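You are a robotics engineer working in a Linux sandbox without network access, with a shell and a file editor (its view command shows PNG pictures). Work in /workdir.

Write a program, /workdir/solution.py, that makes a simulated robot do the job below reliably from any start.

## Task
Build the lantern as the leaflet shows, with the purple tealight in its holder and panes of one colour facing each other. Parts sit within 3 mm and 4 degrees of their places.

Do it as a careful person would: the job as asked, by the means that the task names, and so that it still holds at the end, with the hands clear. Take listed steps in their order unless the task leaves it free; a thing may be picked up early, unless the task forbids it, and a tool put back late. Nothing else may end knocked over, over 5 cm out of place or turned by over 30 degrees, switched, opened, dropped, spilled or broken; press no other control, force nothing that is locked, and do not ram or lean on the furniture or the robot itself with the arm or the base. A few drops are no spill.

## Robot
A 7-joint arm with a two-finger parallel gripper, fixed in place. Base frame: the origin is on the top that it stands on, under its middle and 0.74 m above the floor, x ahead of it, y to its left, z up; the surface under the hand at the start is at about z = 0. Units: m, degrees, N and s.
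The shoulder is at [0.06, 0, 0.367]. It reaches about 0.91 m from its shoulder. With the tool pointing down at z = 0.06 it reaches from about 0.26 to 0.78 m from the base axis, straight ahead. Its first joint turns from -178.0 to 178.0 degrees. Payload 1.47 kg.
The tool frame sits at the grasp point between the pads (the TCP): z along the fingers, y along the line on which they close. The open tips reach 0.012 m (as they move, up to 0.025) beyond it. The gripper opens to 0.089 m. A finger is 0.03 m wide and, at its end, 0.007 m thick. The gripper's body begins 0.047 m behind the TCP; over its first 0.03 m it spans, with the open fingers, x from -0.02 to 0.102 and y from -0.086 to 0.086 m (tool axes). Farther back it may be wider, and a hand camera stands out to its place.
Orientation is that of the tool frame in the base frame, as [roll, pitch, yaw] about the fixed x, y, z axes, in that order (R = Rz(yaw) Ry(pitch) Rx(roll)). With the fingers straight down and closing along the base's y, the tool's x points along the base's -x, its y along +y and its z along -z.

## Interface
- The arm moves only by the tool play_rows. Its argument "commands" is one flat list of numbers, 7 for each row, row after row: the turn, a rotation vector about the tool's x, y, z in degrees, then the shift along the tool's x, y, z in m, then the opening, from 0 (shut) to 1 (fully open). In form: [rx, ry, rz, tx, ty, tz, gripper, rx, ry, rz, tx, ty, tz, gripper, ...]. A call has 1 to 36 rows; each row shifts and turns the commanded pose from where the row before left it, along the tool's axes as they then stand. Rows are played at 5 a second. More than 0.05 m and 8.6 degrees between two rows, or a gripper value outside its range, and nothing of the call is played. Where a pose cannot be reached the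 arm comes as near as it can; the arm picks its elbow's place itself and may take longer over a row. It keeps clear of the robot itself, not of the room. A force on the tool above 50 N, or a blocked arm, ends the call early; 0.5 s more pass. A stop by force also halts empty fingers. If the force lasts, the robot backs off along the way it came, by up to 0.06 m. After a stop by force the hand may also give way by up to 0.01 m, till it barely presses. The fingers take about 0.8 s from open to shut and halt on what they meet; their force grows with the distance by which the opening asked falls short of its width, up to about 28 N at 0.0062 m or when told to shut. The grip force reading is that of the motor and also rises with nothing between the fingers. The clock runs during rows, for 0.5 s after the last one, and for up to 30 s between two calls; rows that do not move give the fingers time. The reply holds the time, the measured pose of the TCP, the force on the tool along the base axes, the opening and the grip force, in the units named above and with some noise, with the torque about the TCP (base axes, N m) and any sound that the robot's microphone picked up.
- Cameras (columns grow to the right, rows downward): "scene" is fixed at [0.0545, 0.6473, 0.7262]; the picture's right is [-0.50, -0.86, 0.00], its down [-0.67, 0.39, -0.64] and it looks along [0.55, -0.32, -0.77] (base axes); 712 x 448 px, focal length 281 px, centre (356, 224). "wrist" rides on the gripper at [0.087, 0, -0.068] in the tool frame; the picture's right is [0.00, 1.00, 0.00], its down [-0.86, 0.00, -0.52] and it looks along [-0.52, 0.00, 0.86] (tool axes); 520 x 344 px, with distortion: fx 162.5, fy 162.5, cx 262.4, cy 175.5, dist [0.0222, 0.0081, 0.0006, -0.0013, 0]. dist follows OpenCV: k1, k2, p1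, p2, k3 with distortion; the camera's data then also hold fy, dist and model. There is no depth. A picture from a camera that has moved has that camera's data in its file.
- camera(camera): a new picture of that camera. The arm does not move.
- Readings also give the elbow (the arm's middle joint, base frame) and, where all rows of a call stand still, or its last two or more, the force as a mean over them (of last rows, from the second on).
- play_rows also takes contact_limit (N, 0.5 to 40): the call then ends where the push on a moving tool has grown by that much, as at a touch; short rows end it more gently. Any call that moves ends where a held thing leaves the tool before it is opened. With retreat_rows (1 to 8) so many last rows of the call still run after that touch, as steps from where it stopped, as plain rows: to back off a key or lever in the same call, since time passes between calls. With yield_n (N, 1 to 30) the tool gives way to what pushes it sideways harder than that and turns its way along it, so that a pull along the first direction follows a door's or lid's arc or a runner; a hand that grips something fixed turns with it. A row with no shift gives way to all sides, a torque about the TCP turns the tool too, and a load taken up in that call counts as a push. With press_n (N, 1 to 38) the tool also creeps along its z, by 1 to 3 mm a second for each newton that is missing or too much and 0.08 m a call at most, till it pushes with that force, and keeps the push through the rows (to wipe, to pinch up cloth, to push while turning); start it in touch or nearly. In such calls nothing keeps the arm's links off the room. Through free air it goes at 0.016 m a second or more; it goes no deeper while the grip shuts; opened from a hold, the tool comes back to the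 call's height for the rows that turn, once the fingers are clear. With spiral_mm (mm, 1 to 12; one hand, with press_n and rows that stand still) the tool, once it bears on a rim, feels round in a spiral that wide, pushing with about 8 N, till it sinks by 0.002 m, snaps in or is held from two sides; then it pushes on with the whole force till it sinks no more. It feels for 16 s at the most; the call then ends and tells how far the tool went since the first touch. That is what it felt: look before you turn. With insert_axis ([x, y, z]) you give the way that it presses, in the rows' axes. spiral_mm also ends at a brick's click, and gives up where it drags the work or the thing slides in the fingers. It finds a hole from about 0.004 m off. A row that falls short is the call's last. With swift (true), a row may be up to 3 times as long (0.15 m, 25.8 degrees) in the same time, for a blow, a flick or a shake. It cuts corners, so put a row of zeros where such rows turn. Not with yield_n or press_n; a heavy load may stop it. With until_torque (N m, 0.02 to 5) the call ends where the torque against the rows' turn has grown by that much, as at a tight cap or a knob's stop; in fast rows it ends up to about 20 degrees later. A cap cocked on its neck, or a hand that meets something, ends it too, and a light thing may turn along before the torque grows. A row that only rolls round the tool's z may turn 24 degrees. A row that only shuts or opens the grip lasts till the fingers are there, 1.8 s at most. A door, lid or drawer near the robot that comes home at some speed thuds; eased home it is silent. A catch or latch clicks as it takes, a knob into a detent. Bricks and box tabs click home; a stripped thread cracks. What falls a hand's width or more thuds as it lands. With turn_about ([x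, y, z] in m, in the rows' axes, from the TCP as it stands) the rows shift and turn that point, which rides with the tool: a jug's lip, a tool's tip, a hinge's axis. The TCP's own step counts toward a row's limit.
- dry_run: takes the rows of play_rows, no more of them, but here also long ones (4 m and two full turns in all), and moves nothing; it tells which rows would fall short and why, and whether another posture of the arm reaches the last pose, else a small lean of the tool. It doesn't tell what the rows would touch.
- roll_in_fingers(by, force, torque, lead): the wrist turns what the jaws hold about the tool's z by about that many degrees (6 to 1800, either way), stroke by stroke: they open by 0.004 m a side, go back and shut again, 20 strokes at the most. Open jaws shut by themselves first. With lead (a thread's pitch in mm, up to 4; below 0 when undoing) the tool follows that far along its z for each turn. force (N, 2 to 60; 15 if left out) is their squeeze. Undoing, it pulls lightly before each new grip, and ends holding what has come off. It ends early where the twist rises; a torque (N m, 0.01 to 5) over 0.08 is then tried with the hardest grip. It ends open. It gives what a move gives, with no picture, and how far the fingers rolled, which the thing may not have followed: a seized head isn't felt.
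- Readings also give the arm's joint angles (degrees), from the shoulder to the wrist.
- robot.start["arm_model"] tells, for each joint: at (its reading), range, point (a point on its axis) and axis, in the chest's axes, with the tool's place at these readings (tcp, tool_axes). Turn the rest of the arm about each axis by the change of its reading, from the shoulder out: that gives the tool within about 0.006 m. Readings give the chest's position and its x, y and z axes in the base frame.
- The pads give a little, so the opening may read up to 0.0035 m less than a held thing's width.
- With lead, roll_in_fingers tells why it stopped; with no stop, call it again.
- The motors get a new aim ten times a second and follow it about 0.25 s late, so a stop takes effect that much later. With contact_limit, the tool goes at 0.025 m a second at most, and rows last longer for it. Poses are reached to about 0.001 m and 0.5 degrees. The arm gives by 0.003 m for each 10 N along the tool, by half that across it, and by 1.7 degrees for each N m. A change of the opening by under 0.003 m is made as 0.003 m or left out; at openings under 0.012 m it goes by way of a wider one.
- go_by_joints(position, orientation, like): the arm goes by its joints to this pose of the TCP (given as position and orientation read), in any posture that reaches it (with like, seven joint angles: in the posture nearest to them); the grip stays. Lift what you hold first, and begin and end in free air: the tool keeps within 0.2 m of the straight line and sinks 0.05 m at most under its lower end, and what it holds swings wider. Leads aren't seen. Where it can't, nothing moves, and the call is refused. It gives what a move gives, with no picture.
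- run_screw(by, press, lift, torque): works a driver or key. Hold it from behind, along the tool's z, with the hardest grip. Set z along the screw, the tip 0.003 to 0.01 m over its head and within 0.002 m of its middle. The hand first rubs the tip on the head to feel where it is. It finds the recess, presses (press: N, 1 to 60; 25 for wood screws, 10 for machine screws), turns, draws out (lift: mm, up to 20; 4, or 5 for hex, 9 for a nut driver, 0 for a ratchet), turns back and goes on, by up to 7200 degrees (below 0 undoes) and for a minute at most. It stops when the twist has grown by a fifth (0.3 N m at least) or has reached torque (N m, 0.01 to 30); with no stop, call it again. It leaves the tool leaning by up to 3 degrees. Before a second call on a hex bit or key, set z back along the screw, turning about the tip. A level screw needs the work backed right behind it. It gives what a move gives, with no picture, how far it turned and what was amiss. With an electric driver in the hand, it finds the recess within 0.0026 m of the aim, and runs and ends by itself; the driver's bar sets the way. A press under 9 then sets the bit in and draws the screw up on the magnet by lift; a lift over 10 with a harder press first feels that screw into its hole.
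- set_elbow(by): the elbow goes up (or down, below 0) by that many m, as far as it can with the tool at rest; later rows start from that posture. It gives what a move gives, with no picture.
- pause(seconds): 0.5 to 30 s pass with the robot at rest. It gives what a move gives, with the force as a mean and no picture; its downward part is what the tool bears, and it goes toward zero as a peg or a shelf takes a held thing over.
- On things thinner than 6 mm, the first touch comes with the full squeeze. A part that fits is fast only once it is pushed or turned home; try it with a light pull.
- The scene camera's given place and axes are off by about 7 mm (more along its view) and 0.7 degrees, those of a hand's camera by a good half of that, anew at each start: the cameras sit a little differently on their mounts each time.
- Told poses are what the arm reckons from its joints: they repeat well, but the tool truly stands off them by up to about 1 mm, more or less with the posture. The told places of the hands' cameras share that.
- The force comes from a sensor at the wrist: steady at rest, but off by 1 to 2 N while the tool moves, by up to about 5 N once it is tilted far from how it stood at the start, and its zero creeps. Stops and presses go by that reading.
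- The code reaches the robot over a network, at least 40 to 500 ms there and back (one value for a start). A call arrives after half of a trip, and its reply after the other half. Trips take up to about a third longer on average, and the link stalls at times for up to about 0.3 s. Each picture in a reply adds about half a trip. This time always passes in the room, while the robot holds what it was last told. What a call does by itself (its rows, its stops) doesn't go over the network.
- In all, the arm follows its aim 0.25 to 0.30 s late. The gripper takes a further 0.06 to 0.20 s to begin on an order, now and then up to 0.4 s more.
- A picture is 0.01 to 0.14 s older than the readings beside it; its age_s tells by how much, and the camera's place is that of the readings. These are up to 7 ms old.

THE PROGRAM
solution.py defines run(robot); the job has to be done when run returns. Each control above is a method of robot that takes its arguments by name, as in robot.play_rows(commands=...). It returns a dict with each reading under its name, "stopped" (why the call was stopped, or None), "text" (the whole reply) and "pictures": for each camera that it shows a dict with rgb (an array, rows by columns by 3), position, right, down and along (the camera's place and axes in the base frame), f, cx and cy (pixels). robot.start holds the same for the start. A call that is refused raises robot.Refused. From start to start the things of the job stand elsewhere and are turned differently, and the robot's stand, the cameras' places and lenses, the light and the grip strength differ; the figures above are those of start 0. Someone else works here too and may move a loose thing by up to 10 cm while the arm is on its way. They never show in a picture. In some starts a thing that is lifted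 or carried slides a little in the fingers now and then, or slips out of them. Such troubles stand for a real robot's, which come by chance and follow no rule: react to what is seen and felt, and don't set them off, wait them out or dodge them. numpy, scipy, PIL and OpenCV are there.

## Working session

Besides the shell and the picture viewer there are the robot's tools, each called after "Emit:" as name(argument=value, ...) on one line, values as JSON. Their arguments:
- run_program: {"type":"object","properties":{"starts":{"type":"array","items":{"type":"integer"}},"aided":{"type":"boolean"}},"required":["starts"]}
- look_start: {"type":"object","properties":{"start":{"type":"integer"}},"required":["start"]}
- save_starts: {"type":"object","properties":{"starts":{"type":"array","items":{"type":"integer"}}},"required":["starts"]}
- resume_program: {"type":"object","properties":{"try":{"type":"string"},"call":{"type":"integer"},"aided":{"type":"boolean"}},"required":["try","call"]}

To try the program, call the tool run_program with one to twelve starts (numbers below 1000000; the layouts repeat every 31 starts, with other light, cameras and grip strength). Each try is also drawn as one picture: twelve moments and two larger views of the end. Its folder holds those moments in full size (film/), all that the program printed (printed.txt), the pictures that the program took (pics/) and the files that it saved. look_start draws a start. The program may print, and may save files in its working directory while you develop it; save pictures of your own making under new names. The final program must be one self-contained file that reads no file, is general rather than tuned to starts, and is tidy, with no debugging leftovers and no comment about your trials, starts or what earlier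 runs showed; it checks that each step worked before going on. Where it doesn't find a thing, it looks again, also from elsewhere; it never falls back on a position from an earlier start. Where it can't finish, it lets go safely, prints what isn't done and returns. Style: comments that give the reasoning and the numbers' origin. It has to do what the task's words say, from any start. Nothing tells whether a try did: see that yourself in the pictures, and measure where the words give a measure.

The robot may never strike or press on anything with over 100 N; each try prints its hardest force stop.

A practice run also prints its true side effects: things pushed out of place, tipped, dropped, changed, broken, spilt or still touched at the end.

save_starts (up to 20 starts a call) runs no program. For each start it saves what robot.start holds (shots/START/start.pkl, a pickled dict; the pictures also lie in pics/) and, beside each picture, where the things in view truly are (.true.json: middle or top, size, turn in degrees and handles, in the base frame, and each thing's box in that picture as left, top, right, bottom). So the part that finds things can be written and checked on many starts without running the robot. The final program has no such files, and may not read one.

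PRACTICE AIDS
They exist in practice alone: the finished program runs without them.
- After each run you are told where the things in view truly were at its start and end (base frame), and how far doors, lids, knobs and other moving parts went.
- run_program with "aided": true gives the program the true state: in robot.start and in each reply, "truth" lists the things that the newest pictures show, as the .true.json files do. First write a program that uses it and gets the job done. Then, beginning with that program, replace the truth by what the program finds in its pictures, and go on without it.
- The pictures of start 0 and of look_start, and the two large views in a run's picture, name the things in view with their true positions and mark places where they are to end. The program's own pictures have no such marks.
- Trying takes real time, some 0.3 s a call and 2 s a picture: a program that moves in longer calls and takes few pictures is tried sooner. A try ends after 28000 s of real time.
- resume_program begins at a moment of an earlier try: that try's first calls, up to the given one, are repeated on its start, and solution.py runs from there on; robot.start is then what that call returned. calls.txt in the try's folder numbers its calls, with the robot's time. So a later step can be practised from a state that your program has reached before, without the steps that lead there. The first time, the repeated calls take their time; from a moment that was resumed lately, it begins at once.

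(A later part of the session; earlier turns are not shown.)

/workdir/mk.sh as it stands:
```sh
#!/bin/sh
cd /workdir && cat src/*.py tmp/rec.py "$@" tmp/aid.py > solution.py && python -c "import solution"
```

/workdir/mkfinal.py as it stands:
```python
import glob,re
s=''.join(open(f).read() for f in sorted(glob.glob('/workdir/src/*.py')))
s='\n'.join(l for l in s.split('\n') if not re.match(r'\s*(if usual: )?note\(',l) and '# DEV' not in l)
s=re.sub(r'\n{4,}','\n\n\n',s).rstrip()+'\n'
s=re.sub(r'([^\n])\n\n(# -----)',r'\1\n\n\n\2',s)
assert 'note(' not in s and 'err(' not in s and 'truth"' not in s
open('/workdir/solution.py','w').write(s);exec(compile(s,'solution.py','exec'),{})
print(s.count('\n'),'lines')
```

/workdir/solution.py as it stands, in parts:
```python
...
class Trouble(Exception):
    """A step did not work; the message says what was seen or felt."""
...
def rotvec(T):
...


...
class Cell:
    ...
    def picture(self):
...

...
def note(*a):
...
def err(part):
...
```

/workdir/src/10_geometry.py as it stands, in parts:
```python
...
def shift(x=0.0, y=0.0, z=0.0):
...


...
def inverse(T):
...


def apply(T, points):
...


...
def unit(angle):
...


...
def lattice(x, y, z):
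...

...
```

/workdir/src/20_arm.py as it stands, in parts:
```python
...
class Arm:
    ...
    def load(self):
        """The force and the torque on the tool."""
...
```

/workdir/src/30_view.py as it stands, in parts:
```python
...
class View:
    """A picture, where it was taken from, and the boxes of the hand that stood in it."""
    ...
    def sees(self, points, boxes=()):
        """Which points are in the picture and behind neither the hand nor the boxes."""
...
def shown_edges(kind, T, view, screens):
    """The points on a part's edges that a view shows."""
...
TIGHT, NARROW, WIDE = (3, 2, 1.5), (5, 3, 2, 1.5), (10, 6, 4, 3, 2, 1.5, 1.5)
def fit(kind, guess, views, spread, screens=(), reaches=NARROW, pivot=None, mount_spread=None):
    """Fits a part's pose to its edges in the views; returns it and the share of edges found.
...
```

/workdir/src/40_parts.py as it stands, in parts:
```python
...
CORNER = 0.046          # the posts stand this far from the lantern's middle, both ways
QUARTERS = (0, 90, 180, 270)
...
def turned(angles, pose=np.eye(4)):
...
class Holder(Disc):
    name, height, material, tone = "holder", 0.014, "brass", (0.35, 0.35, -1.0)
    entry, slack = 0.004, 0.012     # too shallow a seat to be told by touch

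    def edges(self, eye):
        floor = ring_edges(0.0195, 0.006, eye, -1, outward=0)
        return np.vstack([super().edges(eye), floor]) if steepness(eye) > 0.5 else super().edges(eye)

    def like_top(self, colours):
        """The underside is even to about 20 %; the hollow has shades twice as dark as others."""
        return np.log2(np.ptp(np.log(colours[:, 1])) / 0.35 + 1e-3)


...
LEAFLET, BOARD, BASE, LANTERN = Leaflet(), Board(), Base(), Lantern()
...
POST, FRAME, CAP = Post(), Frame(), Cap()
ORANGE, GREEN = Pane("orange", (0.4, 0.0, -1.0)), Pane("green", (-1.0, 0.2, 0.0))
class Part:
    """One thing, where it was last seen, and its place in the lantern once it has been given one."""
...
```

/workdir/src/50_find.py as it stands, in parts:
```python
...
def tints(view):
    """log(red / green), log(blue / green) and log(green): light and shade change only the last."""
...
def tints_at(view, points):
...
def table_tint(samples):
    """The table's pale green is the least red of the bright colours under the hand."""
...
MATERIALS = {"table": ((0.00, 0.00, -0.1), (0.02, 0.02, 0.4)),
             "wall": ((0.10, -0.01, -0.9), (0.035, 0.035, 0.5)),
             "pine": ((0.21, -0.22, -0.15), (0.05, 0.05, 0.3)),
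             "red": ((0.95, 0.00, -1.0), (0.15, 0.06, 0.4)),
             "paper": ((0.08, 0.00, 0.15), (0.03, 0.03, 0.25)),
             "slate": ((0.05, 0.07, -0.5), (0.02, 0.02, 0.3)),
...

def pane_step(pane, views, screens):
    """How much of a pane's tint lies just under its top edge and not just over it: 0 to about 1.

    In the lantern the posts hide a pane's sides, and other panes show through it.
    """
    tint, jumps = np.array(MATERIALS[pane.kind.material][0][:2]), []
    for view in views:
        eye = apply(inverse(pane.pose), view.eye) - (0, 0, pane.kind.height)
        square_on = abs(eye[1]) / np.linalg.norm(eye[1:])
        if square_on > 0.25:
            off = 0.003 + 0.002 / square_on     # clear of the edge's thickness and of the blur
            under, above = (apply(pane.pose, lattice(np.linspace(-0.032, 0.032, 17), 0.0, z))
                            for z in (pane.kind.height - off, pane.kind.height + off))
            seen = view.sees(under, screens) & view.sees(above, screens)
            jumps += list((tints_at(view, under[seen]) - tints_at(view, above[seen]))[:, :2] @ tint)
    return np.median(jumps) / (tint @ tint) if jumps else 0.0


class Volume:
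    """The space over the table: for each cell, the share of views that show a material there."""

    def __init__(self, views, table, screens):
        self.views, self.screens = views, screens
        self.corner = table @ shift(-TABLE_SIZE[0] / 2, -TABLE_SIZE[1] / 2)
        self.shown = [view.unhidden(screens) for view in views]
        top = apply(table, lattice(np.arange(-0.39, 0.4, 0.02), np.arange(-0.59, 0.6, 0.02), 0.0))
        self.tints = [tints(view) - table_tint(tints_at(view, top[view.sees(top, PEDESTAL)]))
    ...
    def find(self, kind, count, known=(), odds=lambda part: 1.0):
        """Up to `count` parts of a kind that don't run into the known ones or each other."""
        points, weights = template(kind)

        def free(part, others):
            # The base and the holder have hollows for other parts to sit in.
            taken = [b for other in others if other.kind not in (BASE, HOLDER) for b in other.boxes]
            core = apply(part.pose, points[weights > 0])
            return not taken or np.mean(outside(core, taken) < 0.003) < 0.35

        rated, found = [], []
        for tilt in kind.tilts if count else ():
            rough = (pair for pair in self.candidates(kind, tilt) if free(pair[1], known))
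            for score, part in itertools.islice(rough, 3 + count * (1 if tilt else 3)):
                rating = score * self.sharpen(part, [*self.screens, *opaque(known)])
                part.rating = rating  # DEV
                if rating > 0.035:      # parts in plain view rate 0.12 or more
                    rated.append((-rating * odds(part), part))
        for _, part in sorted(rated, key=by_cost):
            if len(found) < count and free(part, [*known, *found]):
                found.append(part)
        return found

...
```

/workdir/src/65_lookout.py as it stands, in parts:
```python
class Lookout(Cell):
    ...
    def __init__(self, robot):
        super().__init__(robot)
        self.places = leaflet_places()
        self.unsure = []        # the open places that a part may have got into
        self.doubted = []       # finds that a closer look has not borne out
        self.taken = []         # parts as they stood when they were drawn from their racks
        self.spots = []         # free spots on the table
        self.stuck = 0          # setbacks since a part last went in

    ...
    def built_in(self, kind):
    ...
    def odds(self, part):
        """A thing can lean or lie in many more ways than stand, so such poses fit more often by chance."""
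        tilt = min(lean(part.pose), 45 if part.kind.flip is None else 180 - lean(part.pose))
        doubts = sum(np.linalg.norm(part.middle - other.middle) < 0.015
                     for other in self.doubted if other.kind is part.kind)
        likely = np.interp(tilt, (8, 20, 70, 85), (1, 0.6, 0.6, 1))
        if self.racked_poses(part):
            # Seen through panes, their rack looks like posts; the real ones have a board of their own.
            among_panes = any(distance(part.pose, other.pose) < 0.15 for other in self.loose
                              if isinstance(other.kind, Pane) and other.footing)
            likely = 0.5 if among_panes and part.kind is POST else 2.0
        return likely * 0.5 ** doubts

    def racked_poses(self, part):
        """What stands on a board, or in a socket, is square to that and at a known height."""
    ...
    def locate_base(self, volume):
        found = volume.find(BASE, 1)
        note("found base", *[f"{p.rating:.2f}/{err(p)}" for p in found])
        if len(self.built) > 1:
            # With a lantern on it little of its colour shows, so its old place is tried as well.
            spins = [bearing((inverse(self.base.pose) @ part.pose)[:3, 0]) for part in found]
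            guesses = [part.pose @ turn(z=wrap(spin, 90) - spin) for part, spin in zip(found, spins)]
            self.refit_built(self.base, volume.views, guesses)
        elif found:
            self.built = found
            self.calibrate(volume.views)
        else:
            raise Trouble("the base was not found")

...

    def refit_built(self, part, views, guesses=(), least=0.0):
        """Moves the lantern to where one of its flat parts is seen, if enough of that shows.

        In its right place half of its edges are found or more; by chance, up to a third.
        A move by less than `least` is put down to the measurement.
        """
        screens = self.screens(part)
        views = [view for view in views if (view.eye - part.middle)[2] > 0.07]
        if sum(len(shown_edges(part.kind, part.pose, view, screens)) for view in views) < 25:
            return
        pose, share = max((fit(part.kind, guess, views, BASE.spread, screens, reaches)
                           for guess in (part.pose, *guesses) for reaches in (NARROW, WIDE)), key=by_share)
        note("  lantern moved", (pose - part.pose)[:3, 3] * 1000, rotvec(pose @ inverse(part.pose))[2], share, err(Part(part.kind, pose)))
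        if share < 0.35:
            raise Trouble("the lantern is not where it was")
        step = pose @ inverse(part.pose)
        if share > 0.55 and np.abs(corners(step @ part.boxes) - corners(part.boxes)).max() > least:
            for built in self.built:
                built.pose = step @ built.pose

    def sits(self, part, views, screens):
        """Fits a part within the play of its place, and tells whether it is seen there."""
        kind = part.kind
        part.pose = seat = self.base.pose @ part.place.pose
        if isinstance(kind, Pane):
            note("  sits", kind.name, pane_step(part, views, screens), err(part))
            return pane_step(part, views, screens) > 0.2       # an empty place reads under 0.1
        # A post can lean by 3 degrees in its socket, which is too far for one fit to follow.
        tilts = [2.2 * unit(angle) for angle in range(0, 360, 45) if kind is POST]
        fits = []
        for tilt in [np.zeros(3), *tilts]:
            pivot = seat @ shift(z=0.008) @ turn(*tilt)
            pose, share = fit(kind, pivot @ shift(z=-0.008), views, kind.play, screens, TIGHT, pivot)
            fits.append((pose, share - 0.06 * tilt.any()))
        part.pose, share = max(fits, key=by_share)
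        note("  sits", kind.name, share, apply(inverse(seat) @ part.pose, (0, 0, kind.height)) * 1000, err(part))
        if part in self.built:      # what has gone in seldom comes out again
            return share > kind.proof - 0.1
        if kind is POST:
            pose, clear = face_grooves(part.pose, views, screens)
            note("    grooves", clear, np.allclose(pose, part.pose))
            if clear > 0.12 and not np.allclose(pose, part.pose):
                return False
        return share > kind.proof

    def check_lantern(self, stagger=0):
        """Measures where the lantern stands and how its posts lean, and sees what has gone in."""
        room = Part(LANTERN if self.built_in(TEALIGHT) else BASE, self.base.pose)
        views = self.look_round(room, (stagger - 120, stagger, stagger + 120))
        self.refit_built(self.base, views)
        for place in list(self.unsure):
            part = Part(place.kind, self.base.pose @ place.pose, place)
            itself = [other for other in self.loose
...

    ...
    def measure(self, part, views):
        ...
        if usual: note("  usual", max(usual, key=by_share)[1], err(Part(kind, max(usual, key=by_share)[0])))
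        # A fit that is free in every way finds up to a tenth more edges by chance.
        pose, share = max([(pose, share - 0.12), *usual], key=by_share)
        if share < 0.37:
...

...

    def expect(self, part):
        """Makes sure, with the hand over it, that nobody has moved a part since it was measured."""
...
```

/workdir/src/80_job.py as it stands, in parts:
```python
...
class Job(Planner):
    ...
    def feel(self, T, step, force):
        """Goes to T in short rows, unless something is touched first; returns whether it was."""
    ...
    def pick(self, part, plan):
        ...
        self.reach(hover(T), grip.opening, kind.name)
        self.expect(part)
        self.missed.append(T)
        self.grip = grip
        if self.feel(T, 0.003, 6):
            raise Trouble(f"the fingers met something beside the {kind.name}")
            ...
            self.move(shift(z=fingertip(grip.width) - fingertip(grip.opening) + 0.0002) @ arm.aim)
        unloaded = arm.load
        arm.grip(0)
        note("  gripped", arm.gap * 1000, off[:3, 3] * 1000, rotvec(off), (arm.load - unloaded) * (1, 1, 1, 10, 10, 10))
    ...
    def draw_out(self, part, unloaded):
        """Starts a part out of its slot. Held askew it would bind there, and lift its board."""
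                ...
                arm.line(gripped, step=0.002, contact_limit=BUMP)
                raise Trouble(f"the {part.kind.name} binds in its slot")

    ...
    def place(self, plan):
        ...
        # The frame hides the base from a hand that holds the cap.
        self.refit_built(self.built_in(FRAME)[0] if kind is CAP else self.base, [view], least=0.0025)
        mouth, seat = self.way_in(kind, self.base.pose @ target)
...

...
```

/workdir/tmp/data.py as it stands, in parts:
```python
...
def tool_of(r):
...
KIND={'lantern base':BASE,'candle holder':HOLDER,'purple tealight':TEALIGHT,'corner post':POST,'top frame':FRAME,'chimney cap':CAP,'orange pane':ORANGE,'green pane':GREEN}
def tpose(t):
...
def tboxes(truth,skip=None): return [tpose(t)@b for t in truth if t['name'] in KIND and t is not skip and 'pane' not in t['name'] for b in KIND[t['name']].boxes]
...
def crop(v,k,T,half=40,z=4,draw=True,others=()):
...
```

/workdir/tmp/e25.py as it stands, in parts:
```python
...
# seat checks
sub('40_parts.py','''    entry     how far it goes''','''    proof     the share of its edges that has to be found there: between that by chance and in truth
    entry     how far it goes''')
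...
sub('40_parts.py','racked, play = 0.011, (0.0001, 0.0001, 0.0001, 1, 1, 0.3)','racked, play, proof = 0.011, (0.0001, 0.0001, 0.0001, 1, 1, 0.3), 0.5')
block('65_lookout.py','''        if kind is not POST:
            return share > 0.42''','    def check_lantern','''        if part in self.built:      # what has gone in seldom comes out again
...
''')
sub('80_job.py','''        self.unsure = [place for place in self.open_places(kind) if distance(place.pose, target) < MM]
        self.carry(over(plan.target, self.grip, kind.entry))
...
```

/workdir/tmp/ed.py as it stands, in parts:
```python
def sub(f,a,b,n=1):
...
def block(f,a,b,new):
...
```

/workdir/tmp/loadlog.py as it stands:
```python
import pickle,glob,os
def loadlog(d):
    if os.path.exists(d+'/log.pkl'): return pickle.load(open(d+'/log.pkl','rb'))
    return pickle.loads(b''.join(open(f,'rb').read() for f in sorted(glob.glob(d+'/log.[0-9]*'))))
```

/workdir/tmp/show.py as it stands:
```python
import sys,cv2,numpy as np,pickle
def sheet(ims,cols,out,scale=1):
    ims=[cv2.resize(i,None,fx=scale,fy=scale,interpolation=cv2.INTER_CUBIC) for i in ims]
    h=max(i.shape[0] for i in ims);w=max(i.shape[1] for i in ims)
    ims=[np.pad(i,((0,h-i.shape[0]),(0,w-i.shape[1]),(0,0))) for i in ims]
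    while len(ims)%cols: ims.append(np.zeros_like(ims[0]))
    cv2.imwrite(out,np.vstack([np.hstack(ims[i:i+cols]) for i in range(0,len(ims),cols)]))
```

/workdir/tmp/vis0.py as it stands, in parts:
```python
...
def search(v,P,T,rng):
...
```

```bash
cd /workdir/tmp; ./nt 034_start104 560 1120 | grep -v "usual\|expect\|found [ct]" | cut -c1-100 | grep -v "green"; grep "found orange" ../runs/034_start104/notes.txt | cut -c1-80 | tail -8
```

```text
568     grooves 0.53 True
574 measured orange pane 0.77 <-1 0 0 L2/2 y-0.1> 3
574 pick orange pane tool lean 1.87 in part 0.00 at target 0.06 drop 0.00
586   gripped 2.90 [-0.2 0.0 -0.1] [-0.1 0.1 -0.2] [-0.6 -0.4 0.1 1.0 0.9 0.3]
590 SETBACK the arm stopped on its way (stopped in row 4: the held thing left the tool; the commande
624 measured orange pane 0.60 <-3 0 3 L35/35> 3
624 pick orange pane tool lean 5.31 in part 30.00 at target 30.02 drop 0.04
635   gripped 83.50 [-0.4 0.1 0.5] [-0.0 0.2 0.1] [0.1 0.2 0.4 -0.8 -0.1 -0.3]
644   held [-3.0 0.1 -3.5] [-0.2 1.8 -0.3] 0.76 <0 0 1 L2/1 y-0.2>
650   try 0 0 height 1.41 [0.8 -0.4 0.8]
655   pushed home 1.01
665   sits orange pane 0.49 <-1 -1 -1 L0/0 y0.3>
672 measured orange pane 0.76 <-1 1 0 L4/4 y0.2> 3
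672 pick orange pane tool lean 3.54 in part 0.00 at target 0.07 drop 0.00
687   gripped 2.90 [-0.2 0.2 0.0] [-0.1 0.1 -0.0] [0.5 -0.2 0.1 0.2 0.3 0.4]
707   try 0 0 height 0.25 [0.5 -1.0 1.4]
718   sits orange pane 0.16 <0 0 -1 L0/0 y-0.7>
718 SETBACK the orange pane is not seen in its place
746   sits orange pane 0.13 <-1 0 -1 L0/0 y-0.8>
758 measured orange pane 0.52 <-101 35 -80 L98/0> 3
779   gripped 2.90 [-0.2 -0.1 -0.4] [0.3 -0.1 0.1] [0.4 0.3 -0.4 0.0 -0.6 0.1]
793   try 0 0 height 0.27 [0.5 -0.7 1.0]
812 measured orange pane 0.73 <-98 35 -72 L90/0> 3
837   gripped 2.90 [-0.2 0.1 0.1] [0.1 0.1 -0.0] [0.4 0.4 -0.1 -0.5 0.7 0.3]
850   try 0 0 height 0.52 [0.6 -0.5 1.2]
869 measured orange pane 0.75 <-99 35 -75 L91/0> 3
869 SETBACK there is no way to bring the orange pane to its place
900 measured orange pane 0.47 <-176 32 -73 L90/0> 3
900 drag orange pane lean 10.00 [-60.2 -115.2 0.0]
906   dragged [-1.2 0.2 -12.9] [1.6 1.1 4.1] None
917 measured orange pane 0.23 <-231 -89 -71 L88/0> 3
917 SETBACK the orange pane is not where it was seen
939 pinch post 0
961 measured orange pane 0.60 <-1 4 0 L1/0 y-0.4> 3
961 pick orange pane tool lean 0.79 in part 0.00 at target 0.07 drop 0.00
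967   gripped 2.90 [-0.2 0.2 0.5] [-0.2 0.2 0.0] [-1.0 -0.5 0.2 0.6 -0.6 0.0]
979   try 0 0 height 114.05 [0.8 -0.5 1.5]
985   try 6 6 height 114.24 [1.2 -0.7 1.5]
997   try 0 0 height 113.40 [1.1 -0.4 1.0]
1008   try 1.50 0 height 113.41 [1.0 -0.4 1.3]
1020   try -1.50 0 height 113.60 [1.2 -0.9 1.4]
1028   try 0 1.50 height 113.90 [0.7 -1.1 1.4]
1040   try 0 -1.50 height 113.60 [1.0 -0.4 1.6]
1052   try 3 0 height 113.70 [1.1 -0.5 1.7]
1060   try -3 0 height 0.50 [0.7 0.3 1.5]
1073   sits orange pane 0.25 <-1 0 -1 L0/0 y-0.7>
1073 pinch post 0
1079 pinch post 1
1106 measured top frame 0.90 <-1 0 0 L0/0 y-0.2> 3
1106 pick top frame tool lean 0.16 in part 0.00 at target 0.08 drop 0.00
1112   gripped 37.10 [0.1 0.1 -0.3] [0.0 0.0 0.1] [-0.1 0.0 0.3 0.0 -0.7 -0.1]
1120   held [-0.2 -0.1 0.1] [0.4 0.8 0.2] 0.68 <-1 0 0 L1/0 y-0.4>
19 found orange pane 0.1732898 <-2 0 -1 L0/2 y-0.1>
504 found orange pane 0.24825966 <-1 0 -1 L0/2 y0.0>
504 found orange pane 0.1395098 <-1 0 -1 L0/2 y0.0>
610 found orange pane 0.12424793 <1 1 1 L0/4 y0.1>
610 found orange pane 0.156556 <-4 0 1 L37/35>
737 found orange pane 0.053529225 <-113 33 -78 L94/0>
887 found orange pane 0.040157 <-175 55 -75 L92/0>
933 found orange pane 0.043994658 <4 3 -2 L6/0 y-0.2>
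```

View /workdir/runs/034_start104/film.png

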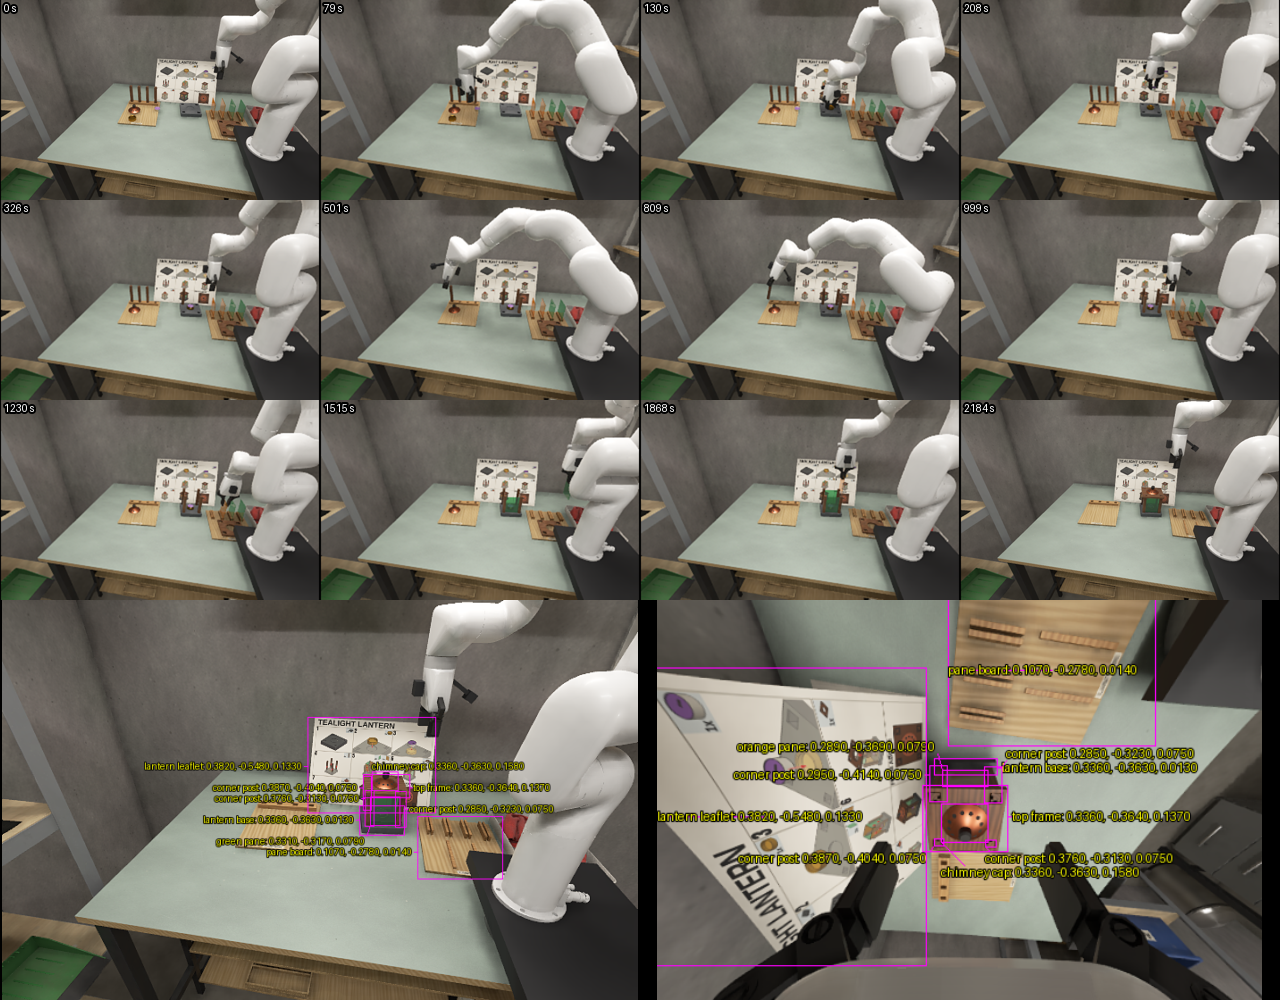

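```bash
cd /workdir/tmp; export OMP_NUM_THREADS=1; cat ../runs/0{22,25,29,32,34}_*/notes.txt | grep "sits .* pane" | awk '{x=$6;sub("<","",x); t=(x*x+$7*$7<30)?"in":"out"; print $3,t,$5}' | sort -k1,2 -k3n | awk '{k=$1" "$2; a[k]=a[k]" "$3; n[k]++} END{for(k in a) print k,n[k],(k~/in/)?substr(a[k],1,120):a[k]}'; sed -n '/^def runlog/,$p' data.py | head -20; cat > t16.py <<'E'
from data import *
import re
def views_of(run):
    d='/workdir/runs/'+run;L=loadlog(d);V={};TR={}
    l=[l for l in open(d+'/notes.txt') if 'calibrated' in l][-1];m=[float(v) for v in re.findall(r'-?\d+\.\d',l)[:6]];mount=np.r_[np.array(m[:3])/1000,m[3:]]
    for i,(n,k,r) in enumerate(L):
        if isinstance(r,dict) and 'position' in r: last=r
        if n=='camera' and 'wrist' in r['pictures']: V[i]=(r['pictures']['wrist'],tool_of(last),last['finger_gap'],mount);TR[i]=r.get('truth')
    return V,TR
if __name__=='__main__':
    V,TR=views_of('034_start104');ks=[k for k in V if 708<k<=718];ims=[]
    t=min((t for k in ks for t in TR[k] if t['name']=='orange pane'),key=lambda t:t['centre'][0]);print(t['centre'],ks)
    for t in [t for t in TR[ks[-1]] if t['name']=='orange pane']:
      for k in ks:
        v=View(*V[k]);ims.append(crop(v,ORANGE,tpose(t),half=65,z=3));print(t['centre'],pane_step(Part(ORANGE,tpose(t)),[v],tboxes(TR[k])))
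    sheet(ims,3,'a.png')
E
python t16.py
```

```text
green in 46  0.17 0.26 0.33 0.35 0.36 0.39 0.44 0.45 0.46 0.48 0.48 0.55 0.57 0.57 0.58 0.58 0.61 0.62 0.63 0.65 0.66 0.70 0.73 0.73
green out 3  -0.02 0.03 0.07
orange out 5  -0.01 -0.01 -0.01 -0.00 0.00
orange in 47  0.13 0.16 0.25 0.40 0.46 0.47 0.49 0.53 0.54 0.54 0.55 0.66 0.69 0.69 0.72 0.72 0.73 0.78 0.81 0.81 0.82 0.82 0.84 0.90
def runlog(d,err=None):
    """views by call number, with the truth of each"""
    L=loadlog(d);err=np.zeros(6) if err is None else err;V={}
    for i,(n,kw,r) in enumerate(L):
        if isinstance(r,str): continue
        if 'position' in r: last=r
        if n=='camera' and 'wrist' in r['pictures']:
            V[i]=View(r['pictures']['wrist'],tool_of(last),last['finger_gap'],err);V[i].truth=r.get('truth',[]);V[i].joints=np.array(last['joint angles'])
    return V,err,L
def named(v,n): return [t for t in v.truth if t['name'].endswith(n)]
def surveys():
    out=[]
    for d in sorted(glob.glob('/workdir/runs/00[89]_*')+glob.glob('/workdir/runs/01[12]_*')):
        L=loadlog(d);err=np.zeros(6);vs=[];truth={}
        for n,kw,r in L:
            if not isinstance(r,dict): continue
            if 'position' in r: last=r
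            if n=='camera':
                vs.append(View(r['pictures']['wrist'],tool_of(last),last['finger_gap'],err))
            for t in r.get('truth',[]):
[0.289, -0.369, 0.079] [714, 716, 718]
[0.381, -0.358, 0.079] 1.5246126508679878
[0.381, -0.358, 0.079] 0.3581986698125198
[0.381, -0.358, 0.079] -0.08531240628598395
[0.289, -0.369, 0.079] -0.07177973703615528
[0.289, -0.369, 0.079] 0.12976162240104475
[0.289, -0.369, 0.079] 1.1178352992324672
```

View /workdir/tmp/a.png

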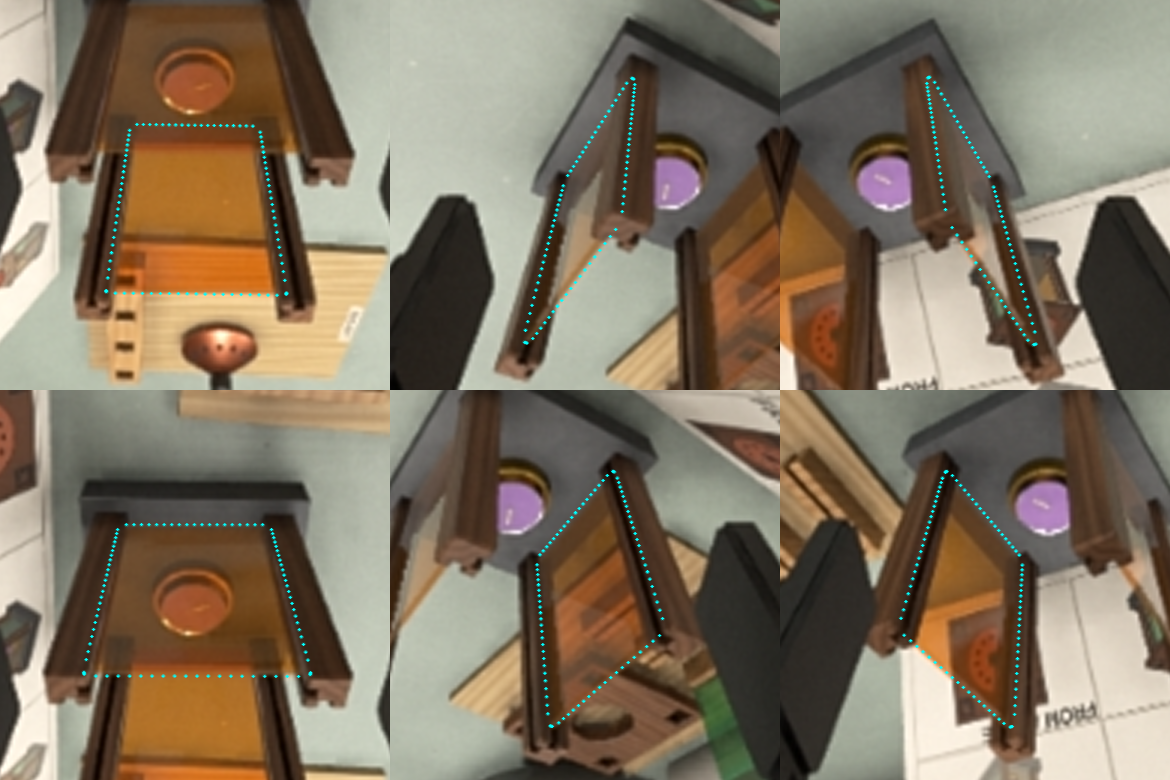

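```bash
cd /workdir/tmp; export OMP_NUM_THREADS=1; cat > t17.py <<'E'
import glob,re,numpy as np,collections
S=collections.defaultdict(list)
for f in sorted(glob.glob('/workdir/runs/0[23]*/notes.txt')):
    if int(f.split('/')[3][:3])<22: continue
    for l in open(f):
        m=re.match(r'\d+ found ([a-z ]+) ([\d.]+) <(\S+) (\S+) (\S+) L(\d+)/(\d+)',l)
        if m:
            k,r,x,y,z,a,b=m.groups();a=int(a);true=np.linalg.norm([float(x),float(y),float(z)])<25
            S[(k,'up' if a<10 or a>170 else 'flat' if 80<a<100 else 'lean',true)].append(float(r))
for k in sorted(S):
    v=sorted(set(np.round(S[k],2)),reverse=not k[2]);print(k,len(S[k]),*v[:7])
E
python t17.py; cat > t18.py <<'E'
from t16 import *
out=[]
for d in sorted(glob.glob('/workdir/runs/034_*')+glob.glob('/workdir/runs/025_*')):
    if not os.path.exists(d+'/notes.txt') or not os.path.exists(d+'/log.00'): continue
    run=d.split('/')[-1];V,TR=views_of(run)
    marks=sorted({int(l.split()[0]) for l in open(d+'/notes.txt') if re.search('sits (orange|green)',l)})
    tt=[]
    for k in sorted(V)[:8]:
        v=View(*V[k]);tt.append(table_tint(tints(v)[20:220:6,::6].reshape(-1,3)))
    tt=np.median(tt,0)
    for i in marks:
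        ks=[k for k in V if k<=i][-3:];vs=[View(*V[k]) for k in ks];tr={(t['name'],*np.round(t['centre'],2)):t for k in ks for t in TR[k] if t['name'] in KIND}.values()
        B=tpose([t for t in tr if t['name']=='lantern base'][0]);scr=tboxes([t for t in tr if t['tilt']<10])
        for side in turned(QUARTERS, shift(0, CORNER, 0.026)):
            P=B@side;here=[t for t in tr if 'pane' in t['name'] and np.linalg.norm(t['centre']-apply(P,(0,0,.0525)))<.01]
            for kind in ([KIND[here[0]['name']]] if here else [ORANGE,GREEN]):
                p=Part(kind,P);tint=np.array(MATERIALS[kind.material][0][:2]);row=[]
                for v in vs:
                    pts=apply(P,lattice(np.linspace(-.03,.03,7),0.,np.linspace(.01,.095,8)));pts=pts[v.sees(pts,scr)];e=apply(inverse(P),v.eye)-(0,0,.05)
                    row.append((pane_step(p,[v],scr),abs(e[1])/np.linalg.norm(e),np.percentile((tints_at(v,pts)-tt)[:,:2]@tint/(tint@tint),25) if len(pts)>5 else np.nan))
                out.append((run,i,kind.material,bool(here),pane_step(p,vs,scr),np.array(row)))
pickle.dump(out,open('ps.pkl','wb'))
E
time python t18.py; cat > t19.py <<'E'
from data import *
O=pickle.load(open('ps.pkl','rb'))
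for c in ('orange','green'):
  for name,f in (('old',lambda o:o[4]),('mean',lambda o:o[5][:,0].clip(0,1).mean()),('max',lambda o:o[5][:,0].max()),('inner',lambda o:o[5][o[5][:,1].argmax(),2])):
    a=np.sort([f(o) for o in O if o[2]==c and o[3]]);b=np.sort([f(o) for o in O if o[2]==c and not o[3]])
    print(c,name,len(a),a[:8],len(b),b[::-1][:8])
E
python t19.py
```

```text
('cap', 'lean', np.True_) 14 0.08 0.09 0.1 0.2 0.22 0.23 0.24
('cap', 'up', np.True_) 176 0.06 0.07 0.08 0.09 0.1 0.11 0.15
('green pane', 'flat', np.True_) 11 0.29 0.37 0.38 0.39 0.41 0.44 0.45
('green pane', 'up', np.False_) 1 0.07
('green pane', 'up', np.True_) 312 0.08 0.1 0.14 0.15 0.16 0.17 0.18
('holder', 'flat', np.True_) 10 0.3 0.32 0.33 0.34 0.36 0.37
('holder', 'lean', np.True_) 26 0.18 0.19 0.2 0.22 0.23 0.25 0.27
('holder', 'up', np.True_) 69 0.2 0.24 0.25 0.26 0.27 0.29 0.3
('orange pane', 'flat', np.False_) 4 0.05 0.04
('orange pane', 'flat', np.True_) 13 0.21 0.22 0.23 0.24 0.25
('orange pane', 'lean', np.False_) 1 0.04
('orange pane', 'lean', np.True_) 2 0.16 0.27
('orange pane', 'up', np.False_) 1 0.04
('orange pane', 'up', np.True_) 293 0.04 0.06 0.07 0.09 0.1 0.11 0.12
('post', 'flat', np.False_) 2 0.22 0.13
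('post', 'flat', np.True_) 7 0.22 0.23 0.27 0.36 0.46 0.47
('post', 'lean', np.True_) 1 0.32
('post', 'up', np.False_) 10 0.09 0.08 0.07 0.06
('post', 'up', np.True_) 510 0.09 0.1 0.11 0.12 0.13 0.14 0.15
('tealight', 'flat', np.True_) 3 0.05 0.29
('tealight', 'lean', np.True_) 30 0.34 0.37 0.39 0.4 0.41 0.42 0.43
('tealight', 'up', np.True_) 82 0.39 0.43 0.44 0.45 0.46 0.47 0.48
('top frame', 'up', np.True_) 185 0.08 0.14 0.15 0.16 0.17 0.18 0.19
orange old 125 [0.11 0.15 0.15 0.17 0.19 0.22 0.23 0.24] 105 [0.05 0.05 0.03 0.02 0.02 0.02 0.01 0.01]
orange mean 125 [0.32 0.32 0.32 0.32 0.33 0.33 0.33 0.33] 105 [0.08 0.07 0.06 0.05 0.04 0.04 0.04 0.03]
orange max 125 [0.62 0.66 0.66 0.67 0.71 0.78 0.78 0.78] 105 [0.17 0.14 0.11 0.11 0.11 0.1  0.09 0.09]
orange inner 125 [0.49 0.5  0.6  0.6  0.64 0.65 0.65 0.66] 105 [0.29 0.25 0.08 0.07 0.07 0.07 0.07 0.06]
green old 54 [0.11 0.14 0.18 0.24 0.28 0.29 0.32 0.34] 105 [0.11 0.1  0.09 0.08 0.07 0.06 0.04 0.04]
green mean 54 [0.16 0.18 0.2  0.21 0.21 0.23 0.26 0.26] 105 [0.13 0.11 0.08 0.08 0.07 0.05 0.04 0.04]
green max 54 [0.49 0.53 0.59 0.63 0.63 0.65 0.7  0.78] 105 [0.21 0.2  0.19 0.16 0.14 0.14 0.13 0.13]
green inner 54 [0.43 0.51 0.51 0.52 0.53 0.54 0.54 0.55] 105 [0.37 0.19 0.16 0.02 0.01 0.01 0.01 0.  ]
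real	0m12.871s
user	0m10.466s
sys	0m1.491s
```

```bash
cd /workdir/tmp; export OMP_NUM_THREADS=1; cat > t20.py <<'E'
from data import *
O=pickle.load(open('ov.pkl','rb'));R=[];rng=np.random.default_rng(0);M=[]
for o in O:
    v=View(o['pic'],o['tool'],o['gap'],o['mount']);kind=FRAME if o['held']=='cap' else BASE
    t=[t for t in o['truth'] if KIND.get(t['name']) is kind]
    if not t: continue
    T=tpose(t[0]);scr=tboxes(o['truth'],t[0])
    def test(T):
        if len(shown_edges(kind,T,v,scr))<=25: return (1,0)
        p,s=fit(kind,T,[v],(0.002, 0.002, 0.002, 2, 2, 2),scr);return s,np.linalg.norm(Part(kind,p).middle-Part(kind,T).middle)*1000
    R.append(test(T));M.append(test(shift(*rng.uniform(.015,.1)*unit(rng.uniform(0,360)))@T))
R=np.array(R);M=np.array(M);print(len(R),np.sort(R[:,0])[:10],np.sort(R[:,1])[::-1][:10])
for th in (.3,.35,.4,.45): print(th,np.mean((M[:,0]<th)|(M[:,1]>6)))
E
python t20.py; cat ../runs/0{22,25,29,32,34}_*/notes.txt | grep " expect" | awk '{print $NF}' | sort -n | head -20 | paste -sd' '
```

```text
109 [0.41 0.42 0.47 0.48 0.54 0.55 0.56 0.7  0.74 0.75] [3.1  3.01 2.98 2.96 2.85 2.65 2.24 2.11 1.99 1.96]
0.3 0.5688073394495413
0.35 0.7155963302752294
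0.4 0.8073394495412844
0.45 0.8715596330275229
0.00 0.08 0.23 0.33 0.36 0.38 0.39 0.40 0.41 0.42 0.44 0.45 0.45 0.46 0.47 0.47 0.47 0.48 0.48 0.50
```

```bash
cd /workdir/tmp; export OMP_NUM_THREADS=1; cat > t20.py <<'E'
from data import *
O=pickle.load(open('ov.pkl','rb'));R=[];rng=np.random.default_rng(0);M=[];H=[]
for o in O:
    v=View(o['pic'],o['tool'],o['gap'],o['mount']);kind=FRAME if o['held']=='cap' else BASE
    t=[t for t in o['truth'] if KIND.get(t['name']) is kind]
    if not t: continue
    T=tpose(t[0]);scr=tboxes(o['truth'],t[0])
    def test(T):
        if len(shown_edges(kind,T,v,scr))<=25: return (1,0,1)
        p,s=max((fit(kind,T,[v],BASE.spread,scr,r) for r in (NARROW,WIDE)),key=by_share);return s,np.linalg.norm(Part(kind,p).middle-Part(kind,T).middle)*1000,fit(kind,T,[v],kind.play,scr,TIGHT)[1]
    R.append(test(T));H.append(o['held'][:3]+o['run'])
    for _ in range(2): M.append(test(shift(*rng.uniform(.015,.1)*unit(rng.uniform(0,360)))@T))
R=np.array(R);M=np.array(M);print(len(R),np.sort(R[:,0])[:10],np.sort(R[:,1])[::-1][:10],np.sort(R[:,2])[:10],[H[i] for i in np.argsort(R[:,2])[:10]])
for th in (.3,.35,.4,.45,.5): print(th,np.mean((M[:,0]<th)|(M[:,1]>7)),np.mean(M[:,2]<th))
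E
python t20.py
```

```text
109 [0.47 0.54 0.55 0.62 0.62 0.62 0.64 0.64 0.65 0.68] [3.64 3.51 3.19 2.92 2.74 2.7  2.65 2.56 2.44 2.39] [0.4  0.42 0.42 0.44 0.47 0.5  0.51 0.54 0.56 0.58] ['top104', 'top105', 'topt97', 'top105', 'top105', 'top105', 'top105', 'gre104', 'tea106', 'gre104']
0.3 0.6559633027522935 0.8623853211009175
0.35 0.7293577981651376 0.9128440366972477
0.4 0.7798165137614679 0.944954128440367
0.45 0.8761467889908257 0.981651376146789
0.5 0.9357798165137615 0.9862385321100917
```

```bash
cd /workdir/tmp; python - <<'E'
from ed import *
block('65_lookout.py','    def expect(self, part):',None,'''    def expect(self, part, view):
        """Makes sure, with the hand over it, that nobody has moved a part since it was measured.

        One picture can tell no more than that, since a shadow's edge may draw its fit 4 mm aside.
        If the part has been missed at this very spot and then found there again, the view is at fault.
        """
        kind, screens = part.kind, self.screens(part)
        if any(np.linalg.norm(part.middle - spot) < 0.003 for spot in self.alarms):
            return
        if len(shown_edges(kind, part.pose, view, screens)) > 25:
            spread, reaches = (kind.play, TIGHT) if part in self.built else ((0.002,) * 3 + (2,) * 3, NARROW)
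            pose, share = fit(kind, part.pose, [view], spread, screens, reaches)
            note("  expect", kind.name, (Part(kind, pose).middle - part.middle) * 1000, share)
            if share < 0.3 or np.linalg.norm(Part(kind, pose).middle - part.middle) > 0.005:
                self.alarms.append(part.middle)
                raise Trouble(f"the {kind.name} is no longer seen where it was")

''')
sub('65_lookout.py','''        self.taken = [] ''','''        self.alarms = []        # where the last look before a grip or a seating has missed a part
        self.taken = [] ''')
block('65_lookout.py','    def refit_built(','    def sits(','''    def refit_lantern(self, views, guesses=()):
        """Moves the lantern to where its base is seen, if enough of that shows.

        In its right place half of its edges are found or more; by chance, up to a third.
        """
        base, screens = self.base, self.screens(self.base)
        if sum(len(shown_edges(BASE, base.pose, view, screens)) for view in views) < 25:
            return
        pose, share = max((fit(BASE, guess, views, BASE.spread, screens, reaches)
                           for guess in (base.pose, *guesses) for reaches in (NARROW, WIDE)), key=by_share)
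        note("  lantern moved", (pose - base.pose)[:3, 3] * 1000, rotvec(pose @ inverse(base.pose))[2], share, err(Part(BASE, pose)))
        if share < 0.35:
            raise Trouble("the lantern is not where it was")
        if share > 0.55:
            step = pose @ inverse(base.pose)
            for part in self.built:
                part.pose = step @ part.pose

''')
sub('65_lookout.py','self.refit_built(self.base, volume.views, guesses)','self.refit_lantern(volume.views, guesses)')
sub('65_lookout.py','self.refit_built(self.base, views)','self.refit_lantern(views)')
sub('65_lookout.py','> 0.2       # an empty place reads under 0.1','> 0.35      # a pane reads over 0.5, an empty place under 0.2')
sub('80_job.py','self.refit_built(self.built_in(FRAME)[0] if kind is CAP else self.base, [view], least=0.0025)','self.expect(self.built_in(FRAME)[0] if kind is CAP else self.base, view)')
sub('80_job.py','self.expect(part)\n','self.expect(part, self.picture())\n')
sub('80_job.py','''        self.grip = grip
        if self.feel(T, 0.003, 6):''','''        self.grip, unloaded = grip, arm.load
        if self.feel(T, 0.003, 6):''')
sub('80_job.py','''        unloaded = arm.load
''','')
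sub('80_job.py','''        if self.racked_poses(part):
            self.draw_out(part, unloaded)
''','''        if kind.racked:
            self.draw_out(part, unloaded)
        if self.racked_poses(part):
''')
sub('80_job.py','binds in its slot")','does not come free")')
block('50_find.py','def pane_step(','class Volume','''def pane_step(pane, views, screens):
    """How much of a pane's tint lies just under its top edge and not just over it: 0 to about 1.

    In the lantern the posts hide a pane's sides. Brown wood or another pane behind it takes the
    step away, so the clearest view counts.
    """
    tint, jumps = np.array(MATERIALS[pane.kind.material][0][:2]), [0.0]
    for view in views:
        eye = apply(inverse(pane.pose), view.eye) - (0, 0, pane.kind.height)
        square_on = abs(eye[1]) / np.linalg.norm(eye[1:])
        if square_on > 0.25:
            off = 0.003 + 0.002 / square_on     # clear of the edge's thickness and of the blur
            under, above = (apply(pane.pose, lattice(np.linspace(-0.032, 0.032, 17), 0.0, z))
                            for z in (pane.kind.height - off, pane.kind.height + off))
            seen = view.sees(under, screens) & view.sees(above, screens)
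            if seen.sum() > 5:
                step = tints_at(view, under[seen]) - tints_at(view, above[seen])
                jumps.append(np.median(step[:, :2] @ tint))
    return max(jumps) / (tint @ tint)


''')
sub('50_find.py','''                if rating > 0.035:      # parts in plain view rate 0.12 or more
''','''                # Parts in plain view rate 0.12 or more. Pine passes for a fallen pane at up to 0.06.
                if rating > (0.08 if tilt and kind.racked else 0.035):
''')
sub('65_lookout.py','''        # A fit that is free in every way finds up to a tenth more edges by chance.
        pose, share = max([(pose, share - 0.12), *usual], key=by_share)''','''        # A fit that is free in every way finds up to a tenth more edges by chance. For what
        # stands in a rack there is hardly another way to stand, so there it counts even less.
        handicap = 0.25 if self.racked_poses(Part(kind, pose)) else 0.12
        pose, share = max([(pose, share - handicap), *usual], key=by_share)''')
sub('40_parts.py','entry, slack = 0.004, 0.012     # too shallow a seat to be told by touch','entry, slack = 0.004, 0.003')
E
cd ..; python mkfinal.py; python tmp/lint.py solution.py; ./mk.sh; cd tmp; OMP_NUM_THREADS=1 python t18.py; python t19.py | grep old; cat ../runs/0{25,34}_*/notes.txt | grep -A1 "measured post\|measured .* pane" | grep -v "^--" | awk '/measured/{m=$0;f=($3=="post")?$4:$5} /usual/{if(f-$3>0.08) print m" || "$0}' | cut -c1-130
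```

```text
2058 lines
undefined {}
self attrs set()
unused []
orange old 125 [0.62 0.66 0.66 0.67 0.71 0.78 0.78 0.78] 105 [0.17 0.14 0.11 0.11 0.11 0.1  0.09 0.09]
green old 54 [0.49 0.53 0.59 0.63 0.63 0.65 0.7  0.78] 105 [0.21 0.2  0.19 0.16 0.14 0.14 0.13 0.13]
343 measured orange pane 0.71 <0 0 -1 L2/2 y-0.3> 3 || 343   usual 0.61 <0 0 -1 L2/2 y-0.5>
395 measured orange pane 0.74 <-1 0 1 L1/2 y-0.3> 3 || 395   usual 0.63 <-1 0 -1 L1/2 y-0.5>
343 measured post 0.92 <-1 -1 -1 L0/0 y-90.2> 3 || 343   usual 0.83 <-1 -1 0 L0/0 y-90.0>
326 measured orange pane 0.75 <0 0 -2 L2/2 y0.1> 3 || 326   usual 0.65 <0 0 -1 L1/2 y0.1>
382 measured orange pane 0.79 <0 0 -2 L2/2 y0.3> 3 || 382   usual 0.66 <0 0 -1 L1/2 y0.1>
349 measured orange pane 0.72 <0 -1 -1 L2/2 y0.1> 3 || 349   usual 0.61 <0 -1 -1 L2/2 y-0.3>
232 measured post 0.87 <-1 1 -1 L0/0 y-89.1> 3 || 232   usual 0.77 <-1 1 0 L0/0 y-89.7>
183 measured post 0.90 <0 2 0 L0/0 y87.4> 3 || 183   usual 0.75 <0 1 0 L0/0 y90.1>
485 measured green pane 0.74 <-1 -1 -2 L2/2 y-0.7> 3 || 485   usual 0.64 <-1 -1 0 L2/2 y-0.7>
406 measured green pane 0.71 <-1 -1 -1 L2/2 y0.3> 3 || 406   usual 0.59 <0 -1 -1 L2/2 y0.3>
321 measured post 0.93 <1 -1 -2 L0/0 y91.4> 3 || 321   usual 0.85 <1 -1 0 L0/0 y90.0>
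377 measured orange pane 0.71 <0 -1 -2 L2/2 y-0.2> 3 || 377   usual 0.62 <0 0 -1 L1/2 y0.2>
758 measured orange pane 0.52 <-101 35 -80 L98/0> 3 || 758   usual 0.39 <-98 35 -77 L90/0>
812 measured orange pane 0.73 <-98 35 -72 L90/0> 3 || 812   usual 0.51 <-100 35 -77 L90/0>
869 measured orange pane 0.75 <-99 35 -75 L91/0> 3 || 869   usual 0.52 <-99 36 -77 L90/0>
426 measured green pane 0.73 <-1 1 1 L1/2 y-0.3> 3 || 426   usual 0.61 <-1 1 0 L1/2 y-0.4>
723 measured green pane 0.75 <-1 1 -2 L1/2 y0.5> 3 || 723   usual 0.64 <0 1 -1 L2/2 y0.2>
592 measured post 0.85 <0 0 -7 L0/0 y103.7> 3 || 592   usual 0.72 <0 0 0 L0/0 y90.0>
646 measured post 0.85 <0 0 0 L0/0 y-82.0> 3 || 646   usual 0.76 <0 0 0 L0/0 y-93.8>
```

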